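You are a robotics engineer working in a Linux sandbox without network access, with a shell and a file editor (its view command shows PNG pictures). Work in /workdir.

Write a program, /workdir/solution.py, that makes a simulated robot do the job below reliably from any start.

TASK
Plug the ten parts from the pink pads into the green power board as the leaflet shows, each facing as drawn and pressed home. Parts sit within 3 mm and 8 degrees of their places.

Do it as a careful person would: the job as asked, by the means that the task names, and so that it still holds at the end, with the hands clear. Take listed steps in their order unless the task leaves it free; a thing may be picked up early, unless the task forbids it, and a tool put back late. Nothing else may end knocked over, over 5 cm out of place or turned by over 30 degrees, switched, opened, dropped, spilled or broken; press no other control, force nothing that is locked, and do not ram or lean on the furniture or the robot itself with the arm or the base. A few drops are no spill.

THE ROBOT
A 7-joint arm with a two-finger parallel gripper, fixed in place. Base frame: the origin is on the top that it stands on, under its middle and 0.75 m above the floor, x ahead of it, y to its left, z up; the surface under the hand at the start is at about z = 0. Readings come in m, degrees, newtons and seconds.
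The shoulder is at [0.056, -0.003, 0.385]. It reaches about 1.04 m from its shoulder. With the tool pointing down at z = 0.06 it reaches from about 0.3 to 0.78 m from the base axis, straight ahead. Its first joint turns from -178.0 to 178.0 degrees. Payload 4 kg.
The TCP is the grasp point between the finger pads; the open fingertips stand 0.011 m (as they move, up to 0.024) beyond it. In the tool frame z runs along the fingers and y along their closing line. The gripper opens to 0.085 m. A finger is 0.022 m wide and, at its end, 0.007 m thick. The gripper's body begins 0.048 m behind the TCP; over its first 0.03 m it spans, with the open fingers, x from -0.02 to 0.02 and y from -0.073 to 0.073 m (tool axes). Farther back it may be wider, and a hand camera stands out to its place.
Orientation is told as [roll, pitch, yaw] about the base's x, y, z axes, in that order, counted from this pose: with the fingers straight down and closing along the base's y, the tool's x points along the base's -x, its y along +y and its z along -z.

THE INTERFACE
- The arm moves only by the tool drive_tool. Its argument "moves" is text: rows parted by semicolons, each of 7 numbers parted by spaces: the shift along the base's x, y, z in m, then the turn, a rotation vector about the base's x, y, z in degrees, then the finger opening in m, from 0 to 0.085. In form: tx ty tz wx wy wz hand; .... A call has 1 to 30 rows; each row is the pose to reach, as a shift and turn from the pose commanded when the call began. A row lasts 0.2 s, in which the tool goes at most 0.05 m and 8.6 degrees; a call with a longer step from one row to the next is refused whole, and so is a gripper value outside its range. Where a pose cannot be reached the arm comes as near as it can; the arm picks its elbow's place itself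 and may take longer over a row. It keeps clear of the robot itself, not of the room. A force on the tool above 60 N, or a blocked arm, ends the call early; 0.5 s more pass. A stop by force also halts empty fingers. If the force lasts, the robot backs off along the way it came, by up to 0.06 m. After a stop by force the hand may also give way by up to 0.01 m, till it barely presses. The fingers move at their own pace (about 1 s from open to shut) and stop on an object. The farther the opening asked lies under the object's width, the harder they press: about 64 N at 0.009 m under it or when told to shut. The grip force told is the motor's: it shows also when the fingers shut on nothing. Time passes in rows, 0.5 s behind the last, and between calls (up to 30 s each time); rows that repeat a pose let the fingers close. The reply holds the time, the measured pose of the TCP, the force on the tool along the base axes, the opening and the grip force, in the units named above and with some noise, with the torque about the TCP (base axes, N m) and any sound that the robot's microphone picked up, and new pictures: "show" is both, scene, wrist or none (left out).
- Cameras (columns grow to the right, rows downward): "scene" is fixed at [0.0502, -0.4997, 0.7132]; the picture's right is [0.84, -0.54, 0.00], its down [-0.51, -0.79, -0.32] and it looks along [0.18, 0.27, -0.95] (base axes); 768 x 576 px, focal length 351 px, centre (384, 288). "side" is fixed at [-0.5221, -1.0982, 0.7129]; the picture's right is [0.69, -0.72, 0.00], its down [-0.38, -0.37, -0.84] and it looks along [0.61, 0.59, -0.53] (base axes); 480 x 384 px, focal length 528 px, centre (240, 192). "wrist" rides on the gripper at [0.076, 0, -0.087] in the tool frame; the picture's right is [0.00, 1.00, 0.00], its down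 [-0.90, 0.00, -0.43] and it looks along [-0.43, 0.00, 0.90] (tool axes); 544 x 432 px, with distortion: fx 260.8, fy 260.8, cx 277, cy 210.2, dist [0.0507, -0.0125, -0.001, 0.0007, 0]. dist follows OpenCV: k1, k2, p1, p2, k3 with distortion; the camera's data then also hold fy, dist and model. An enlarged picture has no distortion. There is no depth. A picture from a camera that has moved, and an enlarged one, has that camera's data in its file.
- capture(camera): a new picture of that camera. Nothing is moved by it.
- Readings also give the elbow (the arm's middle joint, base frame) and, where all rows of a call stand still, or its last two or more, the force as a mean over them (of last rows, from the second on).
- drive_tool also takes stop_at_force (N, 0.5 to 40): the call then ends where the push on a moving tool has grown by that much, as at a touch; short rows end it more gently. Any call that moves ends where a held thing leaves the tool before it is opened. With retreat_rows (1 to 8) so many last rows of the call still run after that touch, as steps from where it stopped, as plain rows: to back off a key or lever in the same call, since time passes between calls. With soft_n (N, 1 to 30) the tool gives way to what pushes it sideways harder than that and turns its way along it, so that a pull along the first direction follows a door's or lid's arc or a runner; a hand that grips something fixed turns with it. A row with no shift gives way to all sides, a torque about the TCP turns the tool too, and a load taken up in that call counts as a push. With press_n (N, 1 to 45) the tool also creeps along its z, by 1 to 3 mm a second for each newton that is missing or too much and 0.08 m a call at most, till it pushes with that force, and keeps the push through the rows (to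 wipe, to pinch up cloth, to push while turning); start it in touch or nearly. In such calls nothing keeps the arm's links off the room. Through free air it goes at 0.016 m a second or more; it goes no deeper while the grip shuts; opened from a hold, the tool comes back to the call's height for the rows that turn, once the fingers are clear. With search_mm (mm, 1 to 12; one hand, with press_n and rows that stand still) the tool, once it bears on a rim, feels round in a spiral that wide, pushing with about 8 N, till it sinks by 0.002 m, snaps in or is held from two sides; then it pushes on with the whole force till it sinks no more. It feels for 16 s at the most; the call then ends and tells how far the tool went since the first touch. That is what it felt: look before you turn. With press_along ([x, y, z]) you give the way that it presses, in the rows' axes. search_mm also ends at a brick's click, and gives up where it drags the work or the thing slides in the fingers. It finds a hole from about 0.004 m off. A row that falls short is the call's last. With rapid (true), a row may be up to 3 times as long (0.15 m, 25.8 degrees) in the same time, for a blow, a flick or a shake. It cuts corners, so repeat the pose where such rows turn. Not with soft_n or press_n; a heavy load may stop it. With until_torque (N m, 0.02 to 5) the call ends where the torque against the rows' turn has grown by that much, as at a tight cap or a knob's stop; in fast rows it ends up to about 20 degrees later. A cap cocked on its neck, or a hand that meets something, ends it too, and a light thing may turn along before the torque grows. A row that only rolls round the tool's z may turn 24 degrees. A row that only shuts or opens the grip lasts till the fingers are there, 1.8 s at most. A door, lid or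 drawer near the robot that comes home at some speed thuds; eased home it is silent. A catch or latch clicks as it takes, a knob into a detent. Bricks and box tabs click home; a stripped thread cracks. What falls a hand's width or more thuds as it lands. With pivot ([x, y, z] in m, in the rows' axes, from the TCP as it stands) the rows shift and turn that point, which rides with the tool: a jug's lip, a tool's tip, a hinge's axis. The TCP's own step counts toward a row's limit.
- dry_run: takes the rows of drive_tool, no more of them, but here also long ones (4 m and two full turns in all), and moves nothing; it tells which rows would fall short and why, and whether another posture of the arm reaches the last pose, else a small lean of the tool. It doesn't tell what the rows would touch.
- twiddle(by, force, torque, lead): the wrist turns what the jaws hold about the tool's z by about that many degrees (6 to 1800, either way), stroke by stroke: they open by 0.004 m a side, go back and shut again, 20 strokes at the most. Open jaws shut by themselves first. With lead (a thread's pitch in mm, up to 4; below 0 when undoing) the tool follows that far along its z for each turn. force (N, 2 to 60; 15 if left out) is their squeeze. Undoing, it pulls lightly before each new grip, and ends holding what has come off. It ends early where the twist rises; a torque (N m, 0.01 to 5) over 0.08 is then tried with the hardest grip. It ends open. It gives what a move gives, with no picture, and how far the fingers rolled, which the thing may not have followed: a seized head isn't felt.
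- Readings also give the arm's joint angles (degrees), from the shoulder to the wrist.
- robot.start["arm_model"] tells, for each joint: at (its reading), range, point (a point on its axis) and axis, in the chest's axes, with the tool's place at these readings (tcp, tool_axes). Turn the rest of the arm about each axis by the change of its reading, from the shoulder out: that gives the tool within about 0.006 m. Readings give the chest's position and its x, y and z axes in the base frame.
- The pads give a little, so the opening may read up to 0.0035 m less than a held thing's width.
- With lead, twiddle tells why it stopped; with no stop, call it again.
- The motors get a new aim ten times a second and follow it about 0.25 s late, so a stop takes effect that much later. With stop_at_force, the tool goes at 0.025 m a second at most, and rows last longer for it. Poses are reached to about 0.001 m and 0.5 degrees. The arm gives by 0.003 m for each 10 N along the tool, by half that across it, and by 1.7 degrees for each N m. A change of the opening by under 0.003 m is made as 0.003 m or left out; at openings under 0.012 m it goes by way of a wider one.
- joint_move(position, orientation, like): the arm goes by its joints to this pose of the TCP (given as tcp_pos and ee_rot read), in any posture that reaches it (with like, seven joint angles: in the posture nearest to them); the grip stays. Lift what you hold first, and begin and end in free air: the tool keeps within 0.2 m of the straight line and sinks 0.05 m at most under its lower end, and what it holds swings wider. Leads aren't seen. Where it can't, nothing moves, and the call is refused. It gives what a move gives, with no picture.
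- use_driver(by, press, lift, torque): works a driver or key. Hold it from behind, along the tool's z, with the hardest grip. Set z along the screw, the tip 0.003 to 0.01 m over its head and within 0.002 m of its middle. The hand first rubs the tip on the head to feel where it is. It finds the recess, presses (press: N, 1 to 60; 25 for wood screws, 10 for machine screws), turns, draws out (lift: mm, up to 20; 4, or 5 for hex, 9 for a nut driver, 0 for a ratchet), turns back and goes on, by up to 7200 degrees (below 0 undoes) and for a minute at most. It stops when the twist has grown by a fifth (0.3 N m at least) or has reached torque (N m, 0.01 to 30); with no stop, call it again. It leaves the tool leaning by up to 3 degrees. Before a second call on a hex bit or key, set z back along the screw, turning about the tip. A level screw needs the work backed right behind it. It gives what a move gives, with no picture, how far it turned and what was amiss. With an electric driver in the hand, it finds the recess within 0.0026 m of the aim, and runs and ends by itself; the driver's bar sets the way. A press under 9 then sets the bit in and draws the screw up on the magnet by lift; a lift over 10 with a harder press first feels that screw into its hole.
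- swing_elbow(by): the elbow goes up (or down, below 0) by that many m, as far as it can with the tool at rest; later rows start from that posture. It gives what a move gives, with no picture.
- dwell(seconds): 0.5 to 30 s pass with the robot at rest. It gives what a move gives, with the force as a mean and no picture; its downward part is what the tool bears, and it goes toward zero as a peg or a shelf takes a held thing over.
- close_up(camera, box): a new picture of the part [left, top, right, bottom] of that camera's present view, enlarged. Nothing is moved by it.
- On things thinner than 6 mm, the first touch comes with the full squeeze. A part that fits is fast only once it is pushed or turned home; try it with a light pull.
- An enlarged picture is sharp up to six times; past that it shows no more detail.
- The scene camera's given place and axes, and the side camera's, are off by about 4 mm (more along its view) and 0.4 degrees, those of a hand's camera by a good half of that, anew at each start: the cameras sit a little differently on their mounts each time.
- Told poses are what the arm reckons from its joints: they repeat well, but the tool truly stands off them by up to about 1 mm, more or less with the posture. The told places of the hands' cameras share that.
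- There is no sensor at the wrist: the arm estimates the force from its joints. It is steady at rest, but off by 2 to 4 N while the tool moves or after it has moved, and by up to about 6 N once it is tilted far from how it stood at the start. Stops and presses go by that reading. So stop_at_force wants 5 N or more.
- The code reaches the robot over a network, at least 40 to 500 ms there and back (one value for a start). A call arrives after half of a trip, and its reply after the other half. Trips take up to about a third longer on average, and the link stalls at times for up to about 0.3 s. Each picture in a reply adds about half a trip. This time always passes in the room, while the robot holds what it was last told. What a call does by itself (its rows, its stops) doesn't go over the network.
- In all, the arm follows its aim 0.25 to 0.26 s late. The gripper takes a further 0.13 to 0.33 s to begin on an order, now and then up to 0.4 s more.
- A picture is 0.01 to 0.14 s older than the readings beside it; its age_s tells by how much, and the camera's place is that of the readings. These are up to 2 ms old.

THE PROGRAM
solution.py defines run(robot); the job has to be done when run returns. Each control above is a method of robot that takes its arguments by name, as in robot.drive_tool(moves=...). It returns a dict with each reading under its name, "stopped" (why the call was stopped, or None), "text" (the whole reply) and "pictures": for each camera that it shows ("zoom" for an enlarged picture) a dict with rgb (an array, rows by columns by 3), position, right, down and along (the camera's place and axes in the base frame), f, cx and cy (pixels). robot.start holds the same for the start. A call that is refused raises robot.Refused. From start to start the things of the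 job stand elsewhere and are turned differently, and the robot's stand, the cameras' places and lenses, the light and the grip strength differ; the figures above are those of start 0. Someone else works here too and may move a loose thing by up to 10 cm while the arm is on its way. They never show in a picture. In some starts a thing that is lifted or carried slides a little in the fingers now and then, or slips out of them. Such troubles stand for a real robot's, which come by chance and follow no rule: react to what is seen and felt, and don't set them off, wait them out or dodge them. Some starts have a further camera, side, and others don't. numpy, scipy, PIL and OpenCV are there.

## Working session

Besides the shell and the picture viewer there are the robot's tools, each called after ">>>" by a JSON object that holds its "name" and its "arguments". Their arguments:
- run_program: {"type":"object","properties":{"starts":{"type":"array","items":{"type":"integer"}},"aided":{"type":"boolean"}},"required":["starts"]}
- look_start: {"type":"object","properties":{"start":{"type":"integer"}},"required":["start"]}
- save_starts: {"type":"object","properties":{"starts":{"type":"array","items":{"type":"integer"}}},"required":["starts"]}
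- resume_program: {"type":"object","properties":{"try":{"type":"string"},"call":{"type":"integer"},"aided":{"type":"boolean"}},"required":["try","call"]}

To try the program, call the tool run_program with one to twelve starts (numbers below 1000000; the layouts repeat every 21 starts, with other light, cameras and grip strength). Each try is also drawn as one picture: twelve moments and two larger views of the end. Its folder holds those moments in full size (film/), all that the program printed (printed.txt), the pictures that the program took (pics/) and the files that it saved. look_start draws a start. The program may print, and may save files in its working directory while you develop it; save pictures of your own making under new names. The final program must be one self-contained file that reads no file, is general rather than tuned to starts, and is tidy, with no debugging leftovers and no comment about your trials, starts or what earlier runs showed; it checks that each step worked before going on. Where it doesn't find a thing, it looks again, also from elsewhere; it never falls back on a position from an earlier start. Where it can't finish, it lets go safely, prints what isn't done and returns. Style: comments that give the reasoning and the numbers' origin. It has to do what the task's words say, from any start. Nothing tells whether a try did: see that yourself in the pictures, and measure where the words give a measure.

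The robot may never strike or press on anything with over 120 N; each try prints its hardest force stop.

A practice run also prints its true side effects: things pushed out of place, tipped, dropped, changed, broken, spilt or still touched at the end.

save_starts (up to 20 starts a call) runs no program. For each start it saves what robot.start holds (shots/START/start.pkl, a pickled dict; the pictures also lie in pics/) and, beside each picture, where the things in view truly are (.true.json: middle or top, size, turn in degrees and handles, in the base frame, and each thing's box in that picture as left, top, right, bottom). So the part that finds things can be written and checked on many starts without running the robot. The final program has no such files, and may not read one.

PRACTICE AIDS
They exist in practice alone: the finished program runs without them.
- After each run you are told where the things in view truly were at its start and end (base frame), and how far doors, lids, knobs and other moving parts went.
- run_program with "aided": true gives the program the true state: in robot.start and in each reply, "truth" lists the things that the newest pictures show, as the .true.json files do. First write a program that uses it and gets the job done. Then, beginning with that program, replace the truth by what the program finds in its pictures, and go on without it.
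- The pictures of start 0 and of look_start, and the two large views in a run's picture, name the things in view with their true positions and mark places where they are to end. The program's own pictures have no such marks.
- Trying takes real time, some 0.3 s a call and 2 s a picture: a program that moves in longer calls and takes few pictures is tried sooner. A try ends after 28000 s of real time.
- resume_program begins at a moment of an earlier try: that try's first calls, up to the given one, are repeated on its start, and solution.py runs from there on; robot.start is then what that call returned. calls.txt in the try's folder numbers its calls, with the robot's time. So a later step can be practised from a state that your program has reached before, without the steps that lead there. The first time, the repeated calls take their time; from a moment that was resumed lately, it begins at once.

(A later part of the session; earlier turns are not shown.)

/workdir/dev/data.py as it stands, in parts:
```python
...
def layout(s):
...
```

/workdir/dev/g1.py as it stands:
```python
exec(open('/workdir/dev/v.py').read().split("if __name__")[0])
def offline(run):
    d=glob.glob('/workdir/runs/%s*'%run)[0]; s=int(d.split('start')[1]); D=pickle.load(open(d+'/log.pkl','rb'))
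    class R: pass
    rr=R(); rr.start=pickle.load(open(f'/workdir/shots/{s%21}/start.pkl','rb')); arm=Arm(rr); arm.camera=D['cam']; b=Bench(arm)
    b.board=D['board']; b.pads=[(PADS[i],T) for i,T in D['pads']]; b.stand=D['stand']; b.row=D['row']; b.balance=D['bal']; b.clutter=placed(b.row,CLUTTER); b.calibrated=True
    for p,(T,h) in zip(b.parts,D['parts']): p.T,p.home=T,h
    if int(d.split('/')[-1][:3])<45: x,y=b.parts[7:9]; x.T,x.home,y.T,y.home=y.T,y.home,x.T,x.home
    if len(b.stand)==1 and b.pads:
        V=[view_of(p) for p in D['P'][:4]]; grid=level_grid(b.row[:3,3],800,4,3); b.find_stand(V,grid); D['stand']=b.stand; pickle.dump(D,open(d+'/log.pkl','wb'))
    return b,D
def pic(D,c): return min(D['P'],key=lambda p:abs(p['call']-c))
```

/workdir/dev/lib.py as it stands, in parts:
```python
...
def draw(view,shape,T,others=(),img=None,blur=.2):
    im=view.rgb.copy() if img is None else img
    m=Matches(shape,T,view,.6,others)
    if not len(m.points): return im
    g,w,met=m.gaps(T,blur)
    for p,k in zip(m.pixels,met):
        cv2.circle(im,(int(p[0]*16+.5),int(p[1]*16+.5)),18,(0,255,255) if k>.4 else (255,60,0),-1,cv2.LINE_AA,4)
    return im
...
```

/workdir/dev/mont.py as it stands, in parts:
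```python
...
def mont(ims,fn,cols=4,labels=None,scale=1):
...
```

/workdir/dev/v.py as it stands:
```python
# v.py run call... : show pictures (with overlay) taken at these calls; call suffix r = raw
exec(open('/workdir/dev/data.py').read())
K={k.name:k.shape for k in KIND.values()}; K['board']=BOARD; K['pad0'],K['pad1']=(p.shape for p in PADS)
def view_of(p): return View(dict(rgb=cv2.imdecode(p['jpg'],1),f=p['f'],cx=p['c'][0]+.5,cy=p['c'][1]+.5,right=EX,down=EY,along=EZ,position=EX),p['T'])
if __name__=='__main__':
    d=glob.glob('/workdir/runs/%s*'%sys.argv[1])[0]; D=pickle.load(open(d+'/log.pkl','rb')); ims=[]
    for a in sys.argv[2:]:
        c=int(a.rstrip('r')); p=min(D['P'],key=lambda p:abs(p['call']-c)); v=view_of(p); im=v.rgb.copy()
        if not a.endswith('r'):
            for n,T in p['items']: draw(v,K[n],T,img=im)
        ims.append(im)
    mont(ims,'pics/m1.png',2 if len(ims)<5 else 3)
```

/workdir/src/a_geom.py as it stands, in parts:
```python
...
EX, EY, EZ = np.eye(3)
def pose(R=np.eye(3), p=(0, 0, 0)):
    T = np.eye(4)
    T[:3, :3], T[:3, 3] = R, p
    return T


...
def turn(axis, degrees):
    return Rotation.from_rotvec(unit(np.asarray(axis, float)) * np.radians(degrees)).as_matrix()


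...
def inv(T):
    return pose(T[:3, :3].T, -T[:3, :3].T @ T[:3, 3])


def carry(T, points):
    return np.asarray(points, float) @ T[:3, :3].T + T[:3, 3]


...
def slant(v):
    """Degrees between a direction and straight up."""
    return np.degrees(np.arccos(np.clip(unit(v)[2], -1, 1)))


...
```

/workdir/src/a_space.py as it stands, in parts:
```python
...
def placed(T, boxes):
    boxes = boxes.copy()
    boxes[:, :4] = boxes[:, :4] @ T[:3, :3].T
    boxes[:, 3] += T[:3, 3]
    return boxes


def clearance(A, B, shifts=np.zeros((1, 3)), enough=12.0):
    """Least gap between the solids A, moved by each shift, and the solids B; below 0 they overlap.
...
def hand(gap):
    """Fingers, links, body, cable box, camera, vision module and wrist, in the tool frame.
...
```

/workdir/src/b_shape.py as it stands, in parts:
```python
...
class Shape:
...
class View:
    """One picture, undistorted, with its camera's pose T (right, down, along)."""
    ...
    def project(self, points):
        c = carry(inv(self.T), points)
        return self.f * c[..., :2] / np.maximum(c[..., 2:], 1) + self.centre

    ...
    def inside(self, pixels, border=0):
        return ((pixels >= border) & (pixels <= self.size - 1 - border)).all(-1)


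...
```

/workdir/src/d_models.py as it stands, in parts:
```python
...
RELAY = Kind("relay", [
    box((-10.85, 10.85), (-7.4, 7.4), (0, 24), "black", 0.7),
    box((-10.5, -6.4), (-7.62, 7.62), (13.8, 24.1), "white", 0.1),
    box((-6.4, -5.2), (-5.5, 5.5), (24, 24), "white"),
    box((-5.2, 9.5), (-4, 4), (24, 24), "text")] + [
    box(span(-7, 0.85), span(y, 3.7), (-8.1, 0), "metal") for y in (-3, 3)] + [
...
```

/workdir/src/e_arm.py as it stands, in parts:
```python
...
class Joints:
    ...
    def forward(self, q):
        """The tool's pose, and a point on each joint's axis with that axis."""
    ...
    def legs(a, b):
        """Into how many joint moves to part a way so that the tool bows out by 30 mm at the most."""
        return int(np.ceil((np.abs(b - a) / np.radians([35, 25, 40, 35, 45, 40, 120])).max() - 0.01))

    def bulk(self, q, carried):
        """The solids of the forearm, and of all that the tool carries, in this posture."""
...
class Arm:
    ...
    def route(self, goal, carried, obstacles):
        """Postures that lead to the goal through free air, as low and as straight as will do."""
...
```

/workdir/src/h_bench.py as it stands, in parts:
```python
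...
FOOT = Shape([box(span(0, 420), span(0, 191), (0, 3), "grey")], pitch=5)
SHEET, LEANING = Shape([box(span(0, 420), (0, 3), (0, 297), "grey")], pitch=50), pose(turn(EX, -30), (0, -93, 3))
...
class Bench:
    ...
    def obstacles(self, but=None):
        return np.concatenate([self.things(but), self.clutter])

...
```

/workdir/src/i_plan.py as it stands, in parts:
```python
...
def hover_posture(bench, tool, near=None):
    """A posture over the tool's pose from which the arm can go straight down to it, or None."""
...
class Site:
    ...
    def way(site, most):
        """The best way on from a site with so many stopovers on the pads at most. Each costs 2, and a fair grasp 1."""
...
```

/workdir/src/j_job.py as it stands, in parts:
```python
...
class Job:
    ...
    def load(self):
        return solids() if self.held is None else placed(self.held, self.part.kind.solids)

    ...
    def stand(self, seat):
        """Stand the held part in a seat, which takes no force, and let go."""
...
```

```bash
cd /workdir && awk -F'[][]' '$2>=145 && $2<=185' runs/046_start238/log.txt | cut -c1-200; sed -n 150,170p runs/046_start238/calls.txt | tr '\n' ';'; cat > dev/q4.py <<'EOF'
exec(open('/workdir/dev/g1.py').read())
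b,D=offline('046_start238')
for p in D['P']:
    if 140<p['call']<185 or 34<p['call']<45: print(p['call'],p['tag'],p['tool'][:3,3].round(),np.degrees(p['q']).round(),round(slant(-p['tool'][:3,2])))
print(b.stand[:,3],b.row[:3,3],np.degrees(b.arm.joints.limits).round().tolist())
EOF
python dev/q4.py; ls runs/046_start238/film
```

```text
[145] inspect relay (RELAY 2) True 0.37/0.71 [552.6,-417.7,16.1]
[146]   pad 0.72 [-0.6,0.3,-0.8]
[146] PLAN relay (RELAY 2) at [552.6,-417.7,16.1] tilt0 dir 1s w15.0 bite11.0 ax1 lean 0/0 camdn tip [-0.0,0.0,3.9]
[147]    grip 21.0 -> 20.5 0N F [-0.6,1.1,-1.5]
[151]    glide z62.0 aim62.1 xy [0.1,0.4] F [-1.0,0.0,-1.0] gap20.5 SNAP 
[152]    glide z62.0 aim62.1 xy [0.1,0.3] F [-1.0,-0.0,-3.0] gap20.5 SNAP 
[153]    glide z61.6 aim62.1 xy [-0.0,0.5] F [-0.0,2.0,-3.0] gap20.5 SNAP 
[154]    glide z62.2 aim62.1 xy [0.2,-0.1] F [0.0,2.0,-1.0] gap20.5 SNAP 
[155]    glide z44.4 aim44.1 xy [-0.4,0.4] F [1.0,1.0,-1.0] gap20.5 SNAP 
[156]    glide z43.8 aim44.1 xy [0.3,-0.4] F [1.0,2.0,-0.0] gap20.5 SNAP 
[157]    grip 0.0 -> 14.9 64N F [-0.2,2.0,-0.6]
[162] draw_out done
[162] pick done
[163]   held [-0.4,0.7,-0.4] [0.9,0.7,0.2] 0.73 grip 14.9 63N
[165] !! travel Mishap the arm did not get through: the force on the tool passed its limit at 70 N (the readings are from after the stop); the commanded pose is now the measured one
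[165] !! insert Mishap the arm did not get through: the force on the tool passed its limit at 70 N (the readings are from after the stop); the commanded pose is now the measured one
[172]   held [-0.4,0.8,0.9] [1.0,0.7,-0.1] 0.74 grip 14.9 64N
[174]    glide z51.2 aim51.0 xy [0.2,-0.0] F [2.0,1.0,-1.0] gap14.9 SNAP 
[175]    glide z43.0 aim39.0 xy [0.5,-0.3] F [-1.0,2.0,-2.0] gap14.9 SNAP stopped in r
[176]    grip 21.0 -> 20.5 0N F [-1.3,1.5,-2.0]
[178] put_down done
[180] recovered
150 340.9 s close_up;151 343.0 s drive_tool;152 344.5 s drive_tool;153 346.0 s drive_tool;154 347.5 s drive_tool;155 351.0 s drive_tool;156 352.5 s drive_tool;157 354.5 s drive_tool;158 355.8 s drive_tool;159 358.6 s drive_tool;160 359.1 s close_up;161 361.2 s drive_tool;162 362.8 s drive_tool;163 363.1 s close_up;164 367.6 s joint_move;165 369.2 s joint_move;166 371.2 s joint_move;167 373.2 s joint_move;168 375.5 s joint_move;169 377.7 s joint_move;170 379.6 s joint_move;35 insp [ 567. -370.  119.] [ -32.   50.    0.   91.   26.   20. -146.] 22
38 insp [ 556. -349.  106.] [-22.  63.   1.  64.  30.  63. -49.] 28
39  [ 556. -349.  106.] [-22.  63.   1.  64.  30.  63. -49.] 28
142 insp [ 584. -335.   82.] [ -16.   63.    0.   77.   51.   48. -145.] 36
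145 insp [ 545. -391.  128.] [-50.  54.  -7.  79. -14.  39. -66.] 17
146  [ 545. -391.  128.] [-50.  54.  -7.  79. -14.  39. -66.] 17
150  [ 553. -418.   79.] [-43.  66.  -6.  57.   7.  58.  82.] 0
160  [ 554. -418.   59.] [-43.  68.  -6.  56.   7.  56.  82.] 0
163 held [ 555. -419.   89.] [-43.  65.  -6.  56.   6.  59.  82.] 0
172 held [ 505. -409.   76.] [-42.  61.   1.  69.  -0.  51.  -2.] 1
184  [248. -88. 382.] [-25.   2.  -2. 112.   1.  83.  51.] 17
[[ 704.77 -655.46    1.51]
 [ 704.77 -655.47  132.01]
 [ 693.3  -667.    131.91]] [ 333. -270.    0.] [[-175.0, 175.0], [-126.0, 126.0], [-175.0, 175.0], [2.0, 145.0], [-175.0, 175.0], [-117.0, 117.0], [-175.0, 175.0]]
00_0s.png
01_44s.png
02_68s.png
03_113s.png
04_206s.png
05_290s.png
06_359s.png
07_502s.png
08_690s.png
09_906s.png
10_1006s.png
11_1169s.png
```

```bash
cd /workdir && cat > dev/q4.py <<'EOF'
exec(open('/workdir/dev/g1.py').read())
b,D=offline('046_start238')
ims=[view_of(pic(D,c)).rgb for c in (2,4,6,8,184,186,188,190)]
print([p['call'] for p in D['P'] if p['call']<12 or 180<p['call']<195])
V=[view_of(p) for p in D['P'][:4]]+[view_of(p) for p in D['P'] if 180<p['call']][:4]
T=pose(b.stand[0,:3].T,b.stand[0,3]-1.5*EZ); ims=[]
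for v in V:
    im=v.rgb.copy(); draw(v,FOOT,T,img=im,blur=2); draw(v,Shape(SHEET.boxes,pitch=6),T@LEANING,img=im,blur=2)
    if v.inside(v.project(T[:3,3]),-60): ims.append(im)
ims.append(cv2.imread('runs/046_start238/film/06_359s.png')[...,::-1])
mont(ims,'pics/m1.png',3)
EOF
python dev/q4.py
```

```text
[2, 4, 6, 8, 10, 184, 186, 188, 190, 192]
```

View /workdir/pics/m1.png

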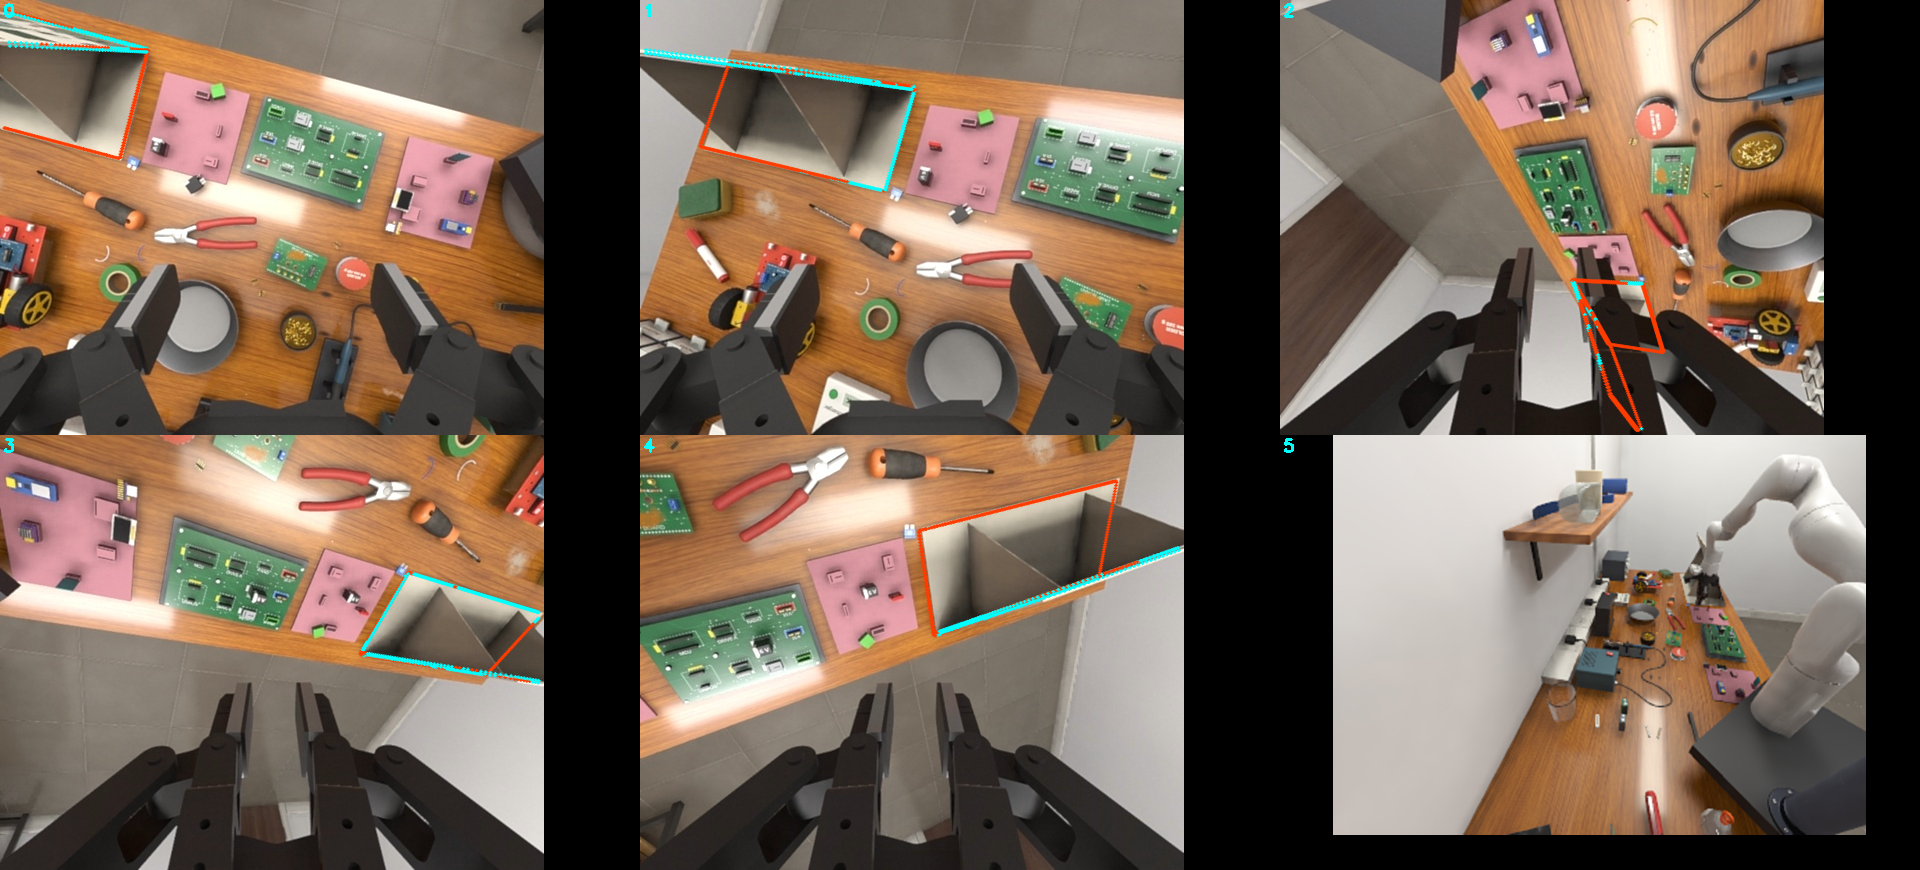

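```bash
cd /workdir && cat > dev/q4.py <<'EOF'
exec(open('/workdir/dev/g1.py').read())
b,D=offline('046_start238'); arm=b.arm; J=arm.joints
v=pic(D,163); arm.q=v['q']; arm.T=v['tool']; held=inv(v['tool'])@v['items'][0][1]
for p in b.parts[6:]: p.home=False; p.T=None
for v2 in D['P']:
    if v2['tag']=='insp' and v2['items'][0][0]=='red fuse': b.parts[7].T=v2['items'][0][1]
p=b.parts[6]; tool=b.board@p.socket.home@inv(held); q=hover_posture(b,tool,arm.q); print(np.degrees(q).round())
car=np.concatenate([hand(15),placed(held,RELAY.solids)]); way=arm.route(q,car,b.obstacles())
for a,c in zip(way,way[1:]):
    print('legs',J.legs(a,c))
    for x in np.linspace(a,c,4)[1:]:
        T=J.forward(x)[0]; B=J.bulk(x,car); print(np.degrees(x).round(),T[:3,3].round(),round(slant(-T[:3,2])),'stand %.0f'%clearance(B,b.stand,enough=200)[0],'all %.0f'%clearance(B,b.obstacles(),enough=200)[0])
EOF
python dev/q4.py
```

```text
[-46.  45.   8. 109. -10.  28.  13.]
legs 0
[-43.  65.  -6.  56.   6.  59.  82.] [ 555. -418.   88.] 0 stand 3 all 1
[-43.  65.  -6.  56.   6.  59.  82.] [ 555. -418.   88.] 0 stand 3 all 1
[-43.  65.  -6.  56.   6.  59.  82.] [ 555. -418.   88.] 0 stand 3 all 1
legs 1
[-40.  58. -18.  61.   4.  56.  66.] [ 653. -295.  167.] 14 stand 70 all 40
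[-38.  51. -30.  65.   1.  54.  51.] [ 712. -153.  265.] 26 stand 200 all 29
[-35.  44. -43.  70.  -2.  51.  36.] [724.   1. 371.] 37 stand 200 all -0
legs 2
[-39.  45. -26.  83.  -5.  44.  28.] [ 649. -137.  238.] 24 stand 200 all 4
[-42.  45.  -9.  96.  -7.  36.  20.] [ 512. -260.  143.] 12 stand 108 all 71
[-46.  45.   8. 109. -10.  28.  13.] [ 332. -338.   93.] 1 stand 172 all 17
legs 0
[-46.  45.   8. 109. -10.  28.  13.] [ 332. -338.   93.] 1 stand 172 all 17
[-46.  45.   8. 109. -10.  28.  13.] [ 332. -338.   93.] 1 stand 172 all 17
[-46.  45.   8. 109. -10.  28.  13.] [ 332. -338.   93.] 1 stand 172 all 17
```

```bash
cd /workdir && awk -F'[][]' '$2>=189 && $2<=258' runs/046_start228/log.txt | cut -c1-140; python dev/v.py 046_start228 186 189 204 207 221 239
```

```text
[189] inspect blue fuse (15 A) True 0.79/0.86 [4.7,-670.8,8.4]
[190]   pad 0.73 [0.3,-0.1,-1.0]
[190] PLAN NOROOM blue fuse (15 A) [4.7,-670.8,8.4] 1s
[191]    grip 0.0 -> 0.0 58N F [2.3,-1.2,3.5]
[197]    glide z31.4 aim31.8 xy [-0.1,0.1] F [1.0,-1.0,2.0] gap0.0 SNAP 
[199]    glide z33.2 aim31.8 xy [1.0,-0.2] F [6.0,-1.0,2.0] gap0.0 SNAP 
[202] shove done
[207] inspect blue fuse (15 A) True 0.72/0.86 [1.3,-669.9,7.5]
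[208]   pad 0.72 [0.6,-0.8,-0.4]
[208] PLAN NOROOM blue fuse (15 A) [1.3,-669.9,7.5] 1s
[209]    grip 0.0 -> 0.0 58N F [3.5,0.8,0.0]
[211]    glide z33.1 aim33.3 xy [0.3,0.6] F [1.0,-0.0,2.0] gap0.0 SNAP 
[213]    glide z34.2 aim33.3 xy [-0.3,-0.3] F [-1.0,-2.0,3.0] gap0.0 SNAP 
[216] shove done
[221] inspect blue fuse (15 A) True 0.73/0.83 [7.0,-667.9,8.3]
[222]   pad 0.67 [0.5,-0.1,-0.7]
[222] PLAN NOROOM blue fuse (15 A) [7.0,-667.9,8.3] 1s
[223]    grip 0.0 -> 0.0 59N F [0.2,-1.4,-0.8]
[226]    glide z34.3 aim33.9 xy [0.2,0.5] F [-0.0,-3.0,0.0] gap0.0 SNAP 
[228]    glide z34.4 aim33.9 xy [0.1,0.1] F [1.0,-3.0,-0.0] gap0.0 SNAP 
[229]    glide z34.1 aim33.9 xy [0.3,0.1] F [0.0,-4.0,1.0] gap0.0 SNAP 
[230]    glide z33.8 aim33.9 xy [-0.4,-0.2] F [1.0,-3.0,1.0] gap0.0 SNAP 
[233] shove done
[239] inspect blue fuse (15 A) True 0.67/0.85 [7.0,-667.7,7.7]
[240]   pad 0.70 [0.4,-0.8,-0.2]
[240] PLAN NOROOM blue fuse (15 A) [7.0,-667.7,7.7] 1s
[241]    grip 0.0 -> 0.0 58N F [0.5,-1.2,-1.0]
[245]    glide z33.5 aim33.2 xy [-0.2,-0.2] F [2.0,-3.0,3.0] gap0.0 SNAP 
[247]    glide z33.0 aim33.2 xy [-0.0,-0.3] F [2.0,-2.0,4.0] gap0.0 SNAP 
[248]    glide z33.2 aim33.2 xy [0.2,0.7] F [1.0,-3.0,2.0] gap0.0 SNAP 
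[251] shove done
[257] inspect blue fuse (15 A) True 0.69/0.86 [6.6,-668.0,7.7]
[258]   pad 0.70 [0.7,-0.4,-0.3]
[258] PLAN NOROOM blue fuse (15 A) [6.6,-668.0,7.7] 1s
```

View /workdir/pics/m1.png

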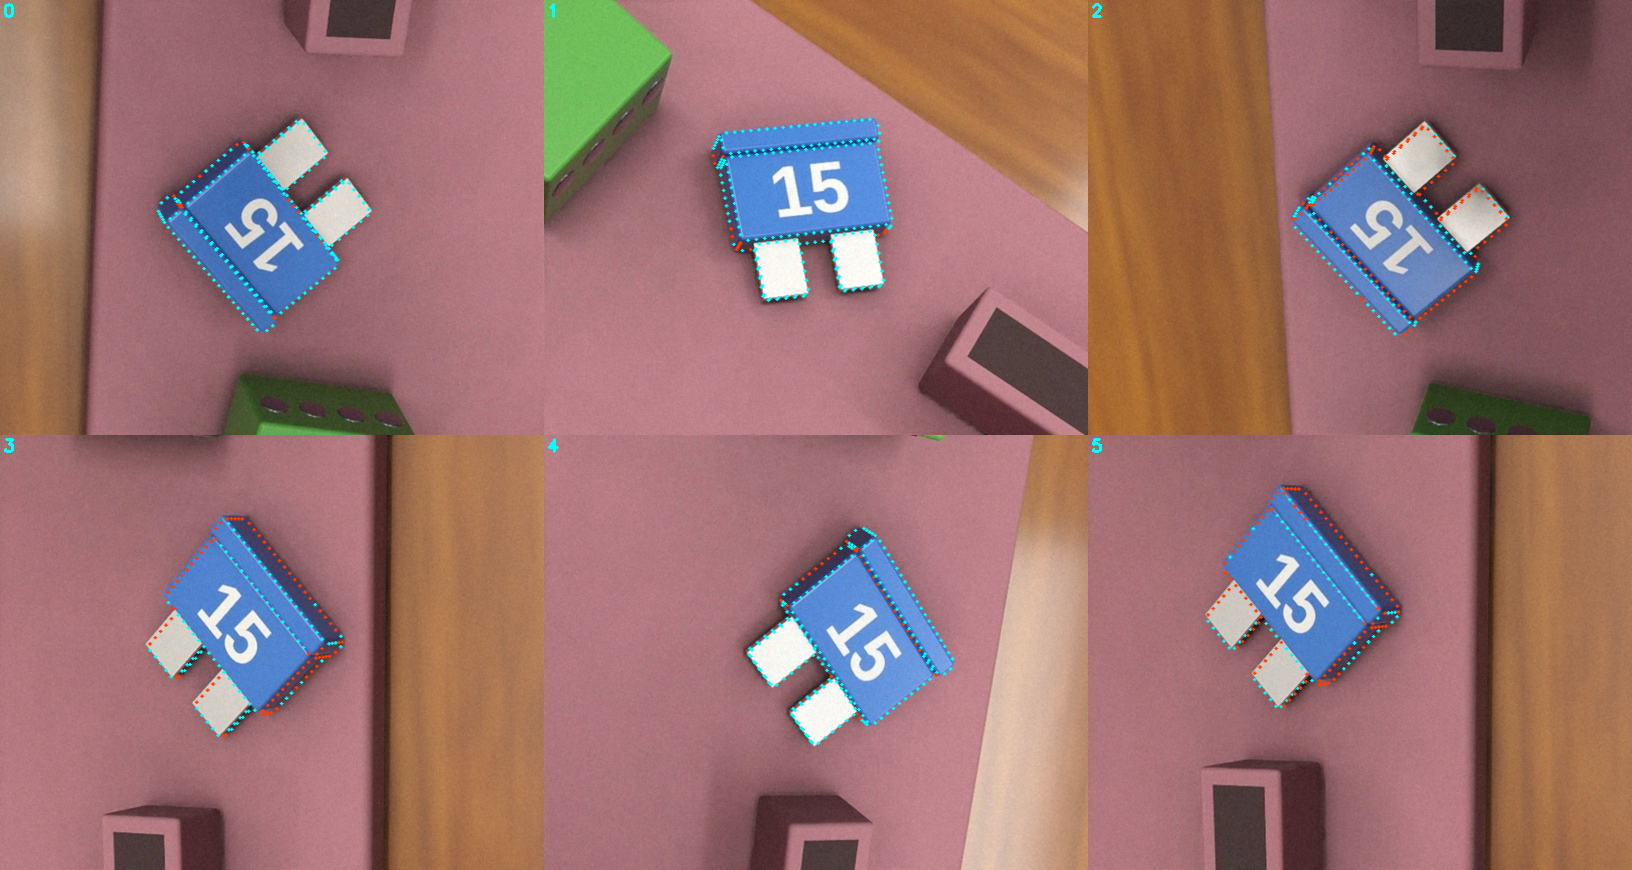

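```bash
cd /workdir && cat > dev/q6.py <<'EOF'
exec(open('/workdir/dev/g1.py').read())
seen={}
for s in (0,2,3,4,5,6,20):
    for x in layout(s):
        if x['centre'][2]+x['size'][2]/2>0.11: seen.setdefault(x['name'],(np.round(np.array(x['centre'])*1e3),np.round(np.array(x['size'])*1e3)))
for k,v in seen.items(): print(k,*v)
def vw(f):
    j=json.load(open(f[:-3]+'json')); j['rgb']=cv2.imread(f)[...,::-1]; return View(j)
ims=[]
for f in ('runs/045_start230/pics/000_side.png','runs/046_start238/pics/000_scene.png'):
    v=vw(f); im=v.rgb.copy(); R=pose(turn(EZ,45*('238' in f)))
    for x,c in((400,(255,0,0)),(450,(0,255,0)),(500,(0,0,255))):
        for z in(400,450,500):
            for y in range(-900,0,30): cv2.circle(im,tuple(v.project(carry(R,(x,y,z))).astype(int).tolist()),1,c,-1)
    ims.append(im)
mont(ims,'pics/m1.png',2)
EOF
python dev/q6.py
```

```text
fume extractor [ 520. -450.   73.] [140.  66. 145.]
```

```bash
cd /workdir && ls && wc -l src/*.py && cat mk.sh && cat src/a_geom.py src/a_space.py
```

```text
__pycache__
dev
keep
lg.sh
mk.sh
pics
runs
shots
solution.py
src
start0
tab.py
    79 src/a_geom.py
    65 src/a_space.py
   229 src/b_shape.py
   163 src/d_models.py
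   286 src/e_arm.py
   203 src/f_sight.py
    72 src/g_plane.py
   314 src/h_bench.py
   254 src/i_plan.py
   409 src/j_job.py
  2074 total
#!/bin/bash
# mk.sh [extra files]: build solution.py
cd /workdir; python - src/[a-y]_*.py "$@" <<'E'
import sys
open('solution.py','w').write('\n\n\n'.join(open(f).read().strip('\n') for f in sys.argv[1:])+'\n')
E
python -m py_compile solution.py
import contextlib
import functools
import itertools

import cv2
import numpy as np
from scipy.ndimage import gaussian_filter
from scipy.optimize import least_squares
from scipy.spatial import ConvexHull
from scipy.spatial.transform import Rotation

# ----------------------------------------------------------------------------
# Poses: 4 x 4 matrices, in mm
# ----------------------------------------------------------------------------

EX, EY, EZ = np.eye(3)


def pose(R=np.eye(3), p=(0, 0, 0)):
    T = np.eye(4)
    T[:3, :3], T[:3, 3] = R, p
    return T


def shift(p):
    return pose(p=p)


def unit(v):
    return v / np.maximum(np.linalg.norm(v, axis=-1, keepdims=True), 1e-9)


def turn(axis, degrees):
    return Rotation.from_rotvec(unit(np.asarray(axis, float)) * np.radians(degrees)).as_matrix()


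def rotvec(R):
    return Rotation.from_matrix(R).as_rotvec()


def angle(R):
    return np.degrees(np.arccos(np.clip((np.trace(R[:3, :3]) - 1) / 2, -1, 1)))


def inv(T):
    return pose(T[:3, :3].T, -T[:3, :3].T @ T[:3, 3])


def carry(T, points):
    return np.asarray(points, float) @ T[:3, :3].T + T[:3, 3]


def nudged(T, step):
    """T shifted by step[:3] and turned about its own origin by step[3:] (radians, outer axes)."""
    return pose(Rotation.from_rotvec(step[3:]).as_matrix() @ T[:3, :3], T[:3, 3] + step[:3])


def difference(T, T0):
    """The step that nudges T0 to T."""
    return np.r_[T[:3, 3] - T0[:3, 3], rotvec(T[:3, :3] @ T0[:3, :3].T)]


def heading(v):
    return np.degrees(np.arctan2(v[1], v[0]))


def slant(v):
    """Degrees between a direction and straight up."""
    return np.degrees(np.arccos(np.clip(unit(v)[2], -1, 1)))


def levelled(T, z):
    return pose(turn(EZ, heading(T[:3, 0])), (*T[:2, 3], z))


def squared_up(R):
    return Rotation.from_matrix(R).as_matrix()


# ----------------------------------------------------------------------------
# Solids: turned boxes, as arrays of (three axes, middle, half sizes), for clearances
# ----------------------------------------------------------------------------

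def solids(*spans):
    spans = np.sort(np.array(spans, float).reshape(-1, 3, 2), axis=2)
    return np.concatenate([np.tile(np.eye(3), (len(spans), 1, 1)), spans.mean(2)[:, None],
                           np.ptp(spans, axis=2)[:, None] / 2], axis=1)


def placed(T, boxes):
    boxes = boxes.copy()
    boxes[:, :4] = boxes[:, :4] @ T[:3, :3].T
    boxes[:, 3] += T[:3, 3]
    return boxes


def clearance(A, B, shifts=np.zeros((1, 3)), enough=12.0):
    """Least gap between the solids A, moved by each shift, and the solids B; below 0 they overlap.

    The gap is the widest along the 15 axes that can part two boxes, and is told up to `enough`.
    """
    middle = shifts.mean(0)
    apart = A[:, None, 3] + middle - B[None, :, 3]
    outside = np.maximum(np.abs(np.einsum("abk,bik->abi", apart, B[:, :3])) - B[:, 4], 0)
    radius = np.linalg.norm(A[:, 4], axis=1) + np.linalg.norm(shifts - middle, axis=1).max()
    i, j = np.nonzero(np.linalg.norm(outside, axis=2) < radius[:, None] + enough)
    a, b = A[i], B[j]
    crossed = unit(np.cross(a[:, :3, None], b[:, None, :3]).reshape(-1, 9, 3))
    axes = np.concatenate([a[:, :3], b[:, :3], crossed], axis=1)
    depth = sum((np.abs(axes @ c[:, :3].transpose(0, 2, 1)) * c[:, None, 4]).sum(2) for c in (a, b))
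    depth[np.linalg.norm(axes, axis=2) < 0.5] = np.inf
    gaps = np.abs(axes @ (a[:, 3] - b[:, 3])[..., None] + axes @ shifts.T) - depth[..., None]
    return gaps.max(1).min(0, initial=enough)


def fingertip(gap):
    """How far the tips stand beyond the TCP: each finger swings on a link 57.5 mm long."""
    return np.sqrt(57.5 ** 2 - (gap / 2 - 5.5) ** 2) - 33.3


def finger_spans(gap):
    tip, y = fingertip(gap), gap / 2
    return [spans for s in (1, -1) for spans in (
        ((-11, 11), (s * y, s * (y + 7.4)), (tip - 38, tip)),
        ((-8, 8), (s * (y + 7), s * (y + 14)), (tip - 44, tip - 6)),
        ((-15, 15), (s * (y + 1), s * (y + 34)), (tip - 56, tip - 43)))]


def hand(gap):
    """Fingers, links, body, cable box, camera, vision module and wrist, in the tool frame.

    The sizes are read off square-on pictures; all but the fingers have about 4 mm to spare.
    """
    tip, y = fingertip(gap), gap / 2
    return solids(*finger_spans(gap),
                  ((-23, 23), span(0, 2 * min(y + 49, 78)), (tip - 72, tip - 55)),
                  ((-24, 24), span(0, 132 + 0.3 * gap), (-104, tip - 70)),
                  ((-43, 43), (-46, 46), (-150, -99)),
                  ((-58, -28), (-24, 24), (-135, -81)),
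                  ((60, 101), (-19, 19), (-130, -80)),
                  ((0, 88), (-54, 54), (-185, -128)),
                  ((-49, 49), (-49, 49), (-358, -150)))
```

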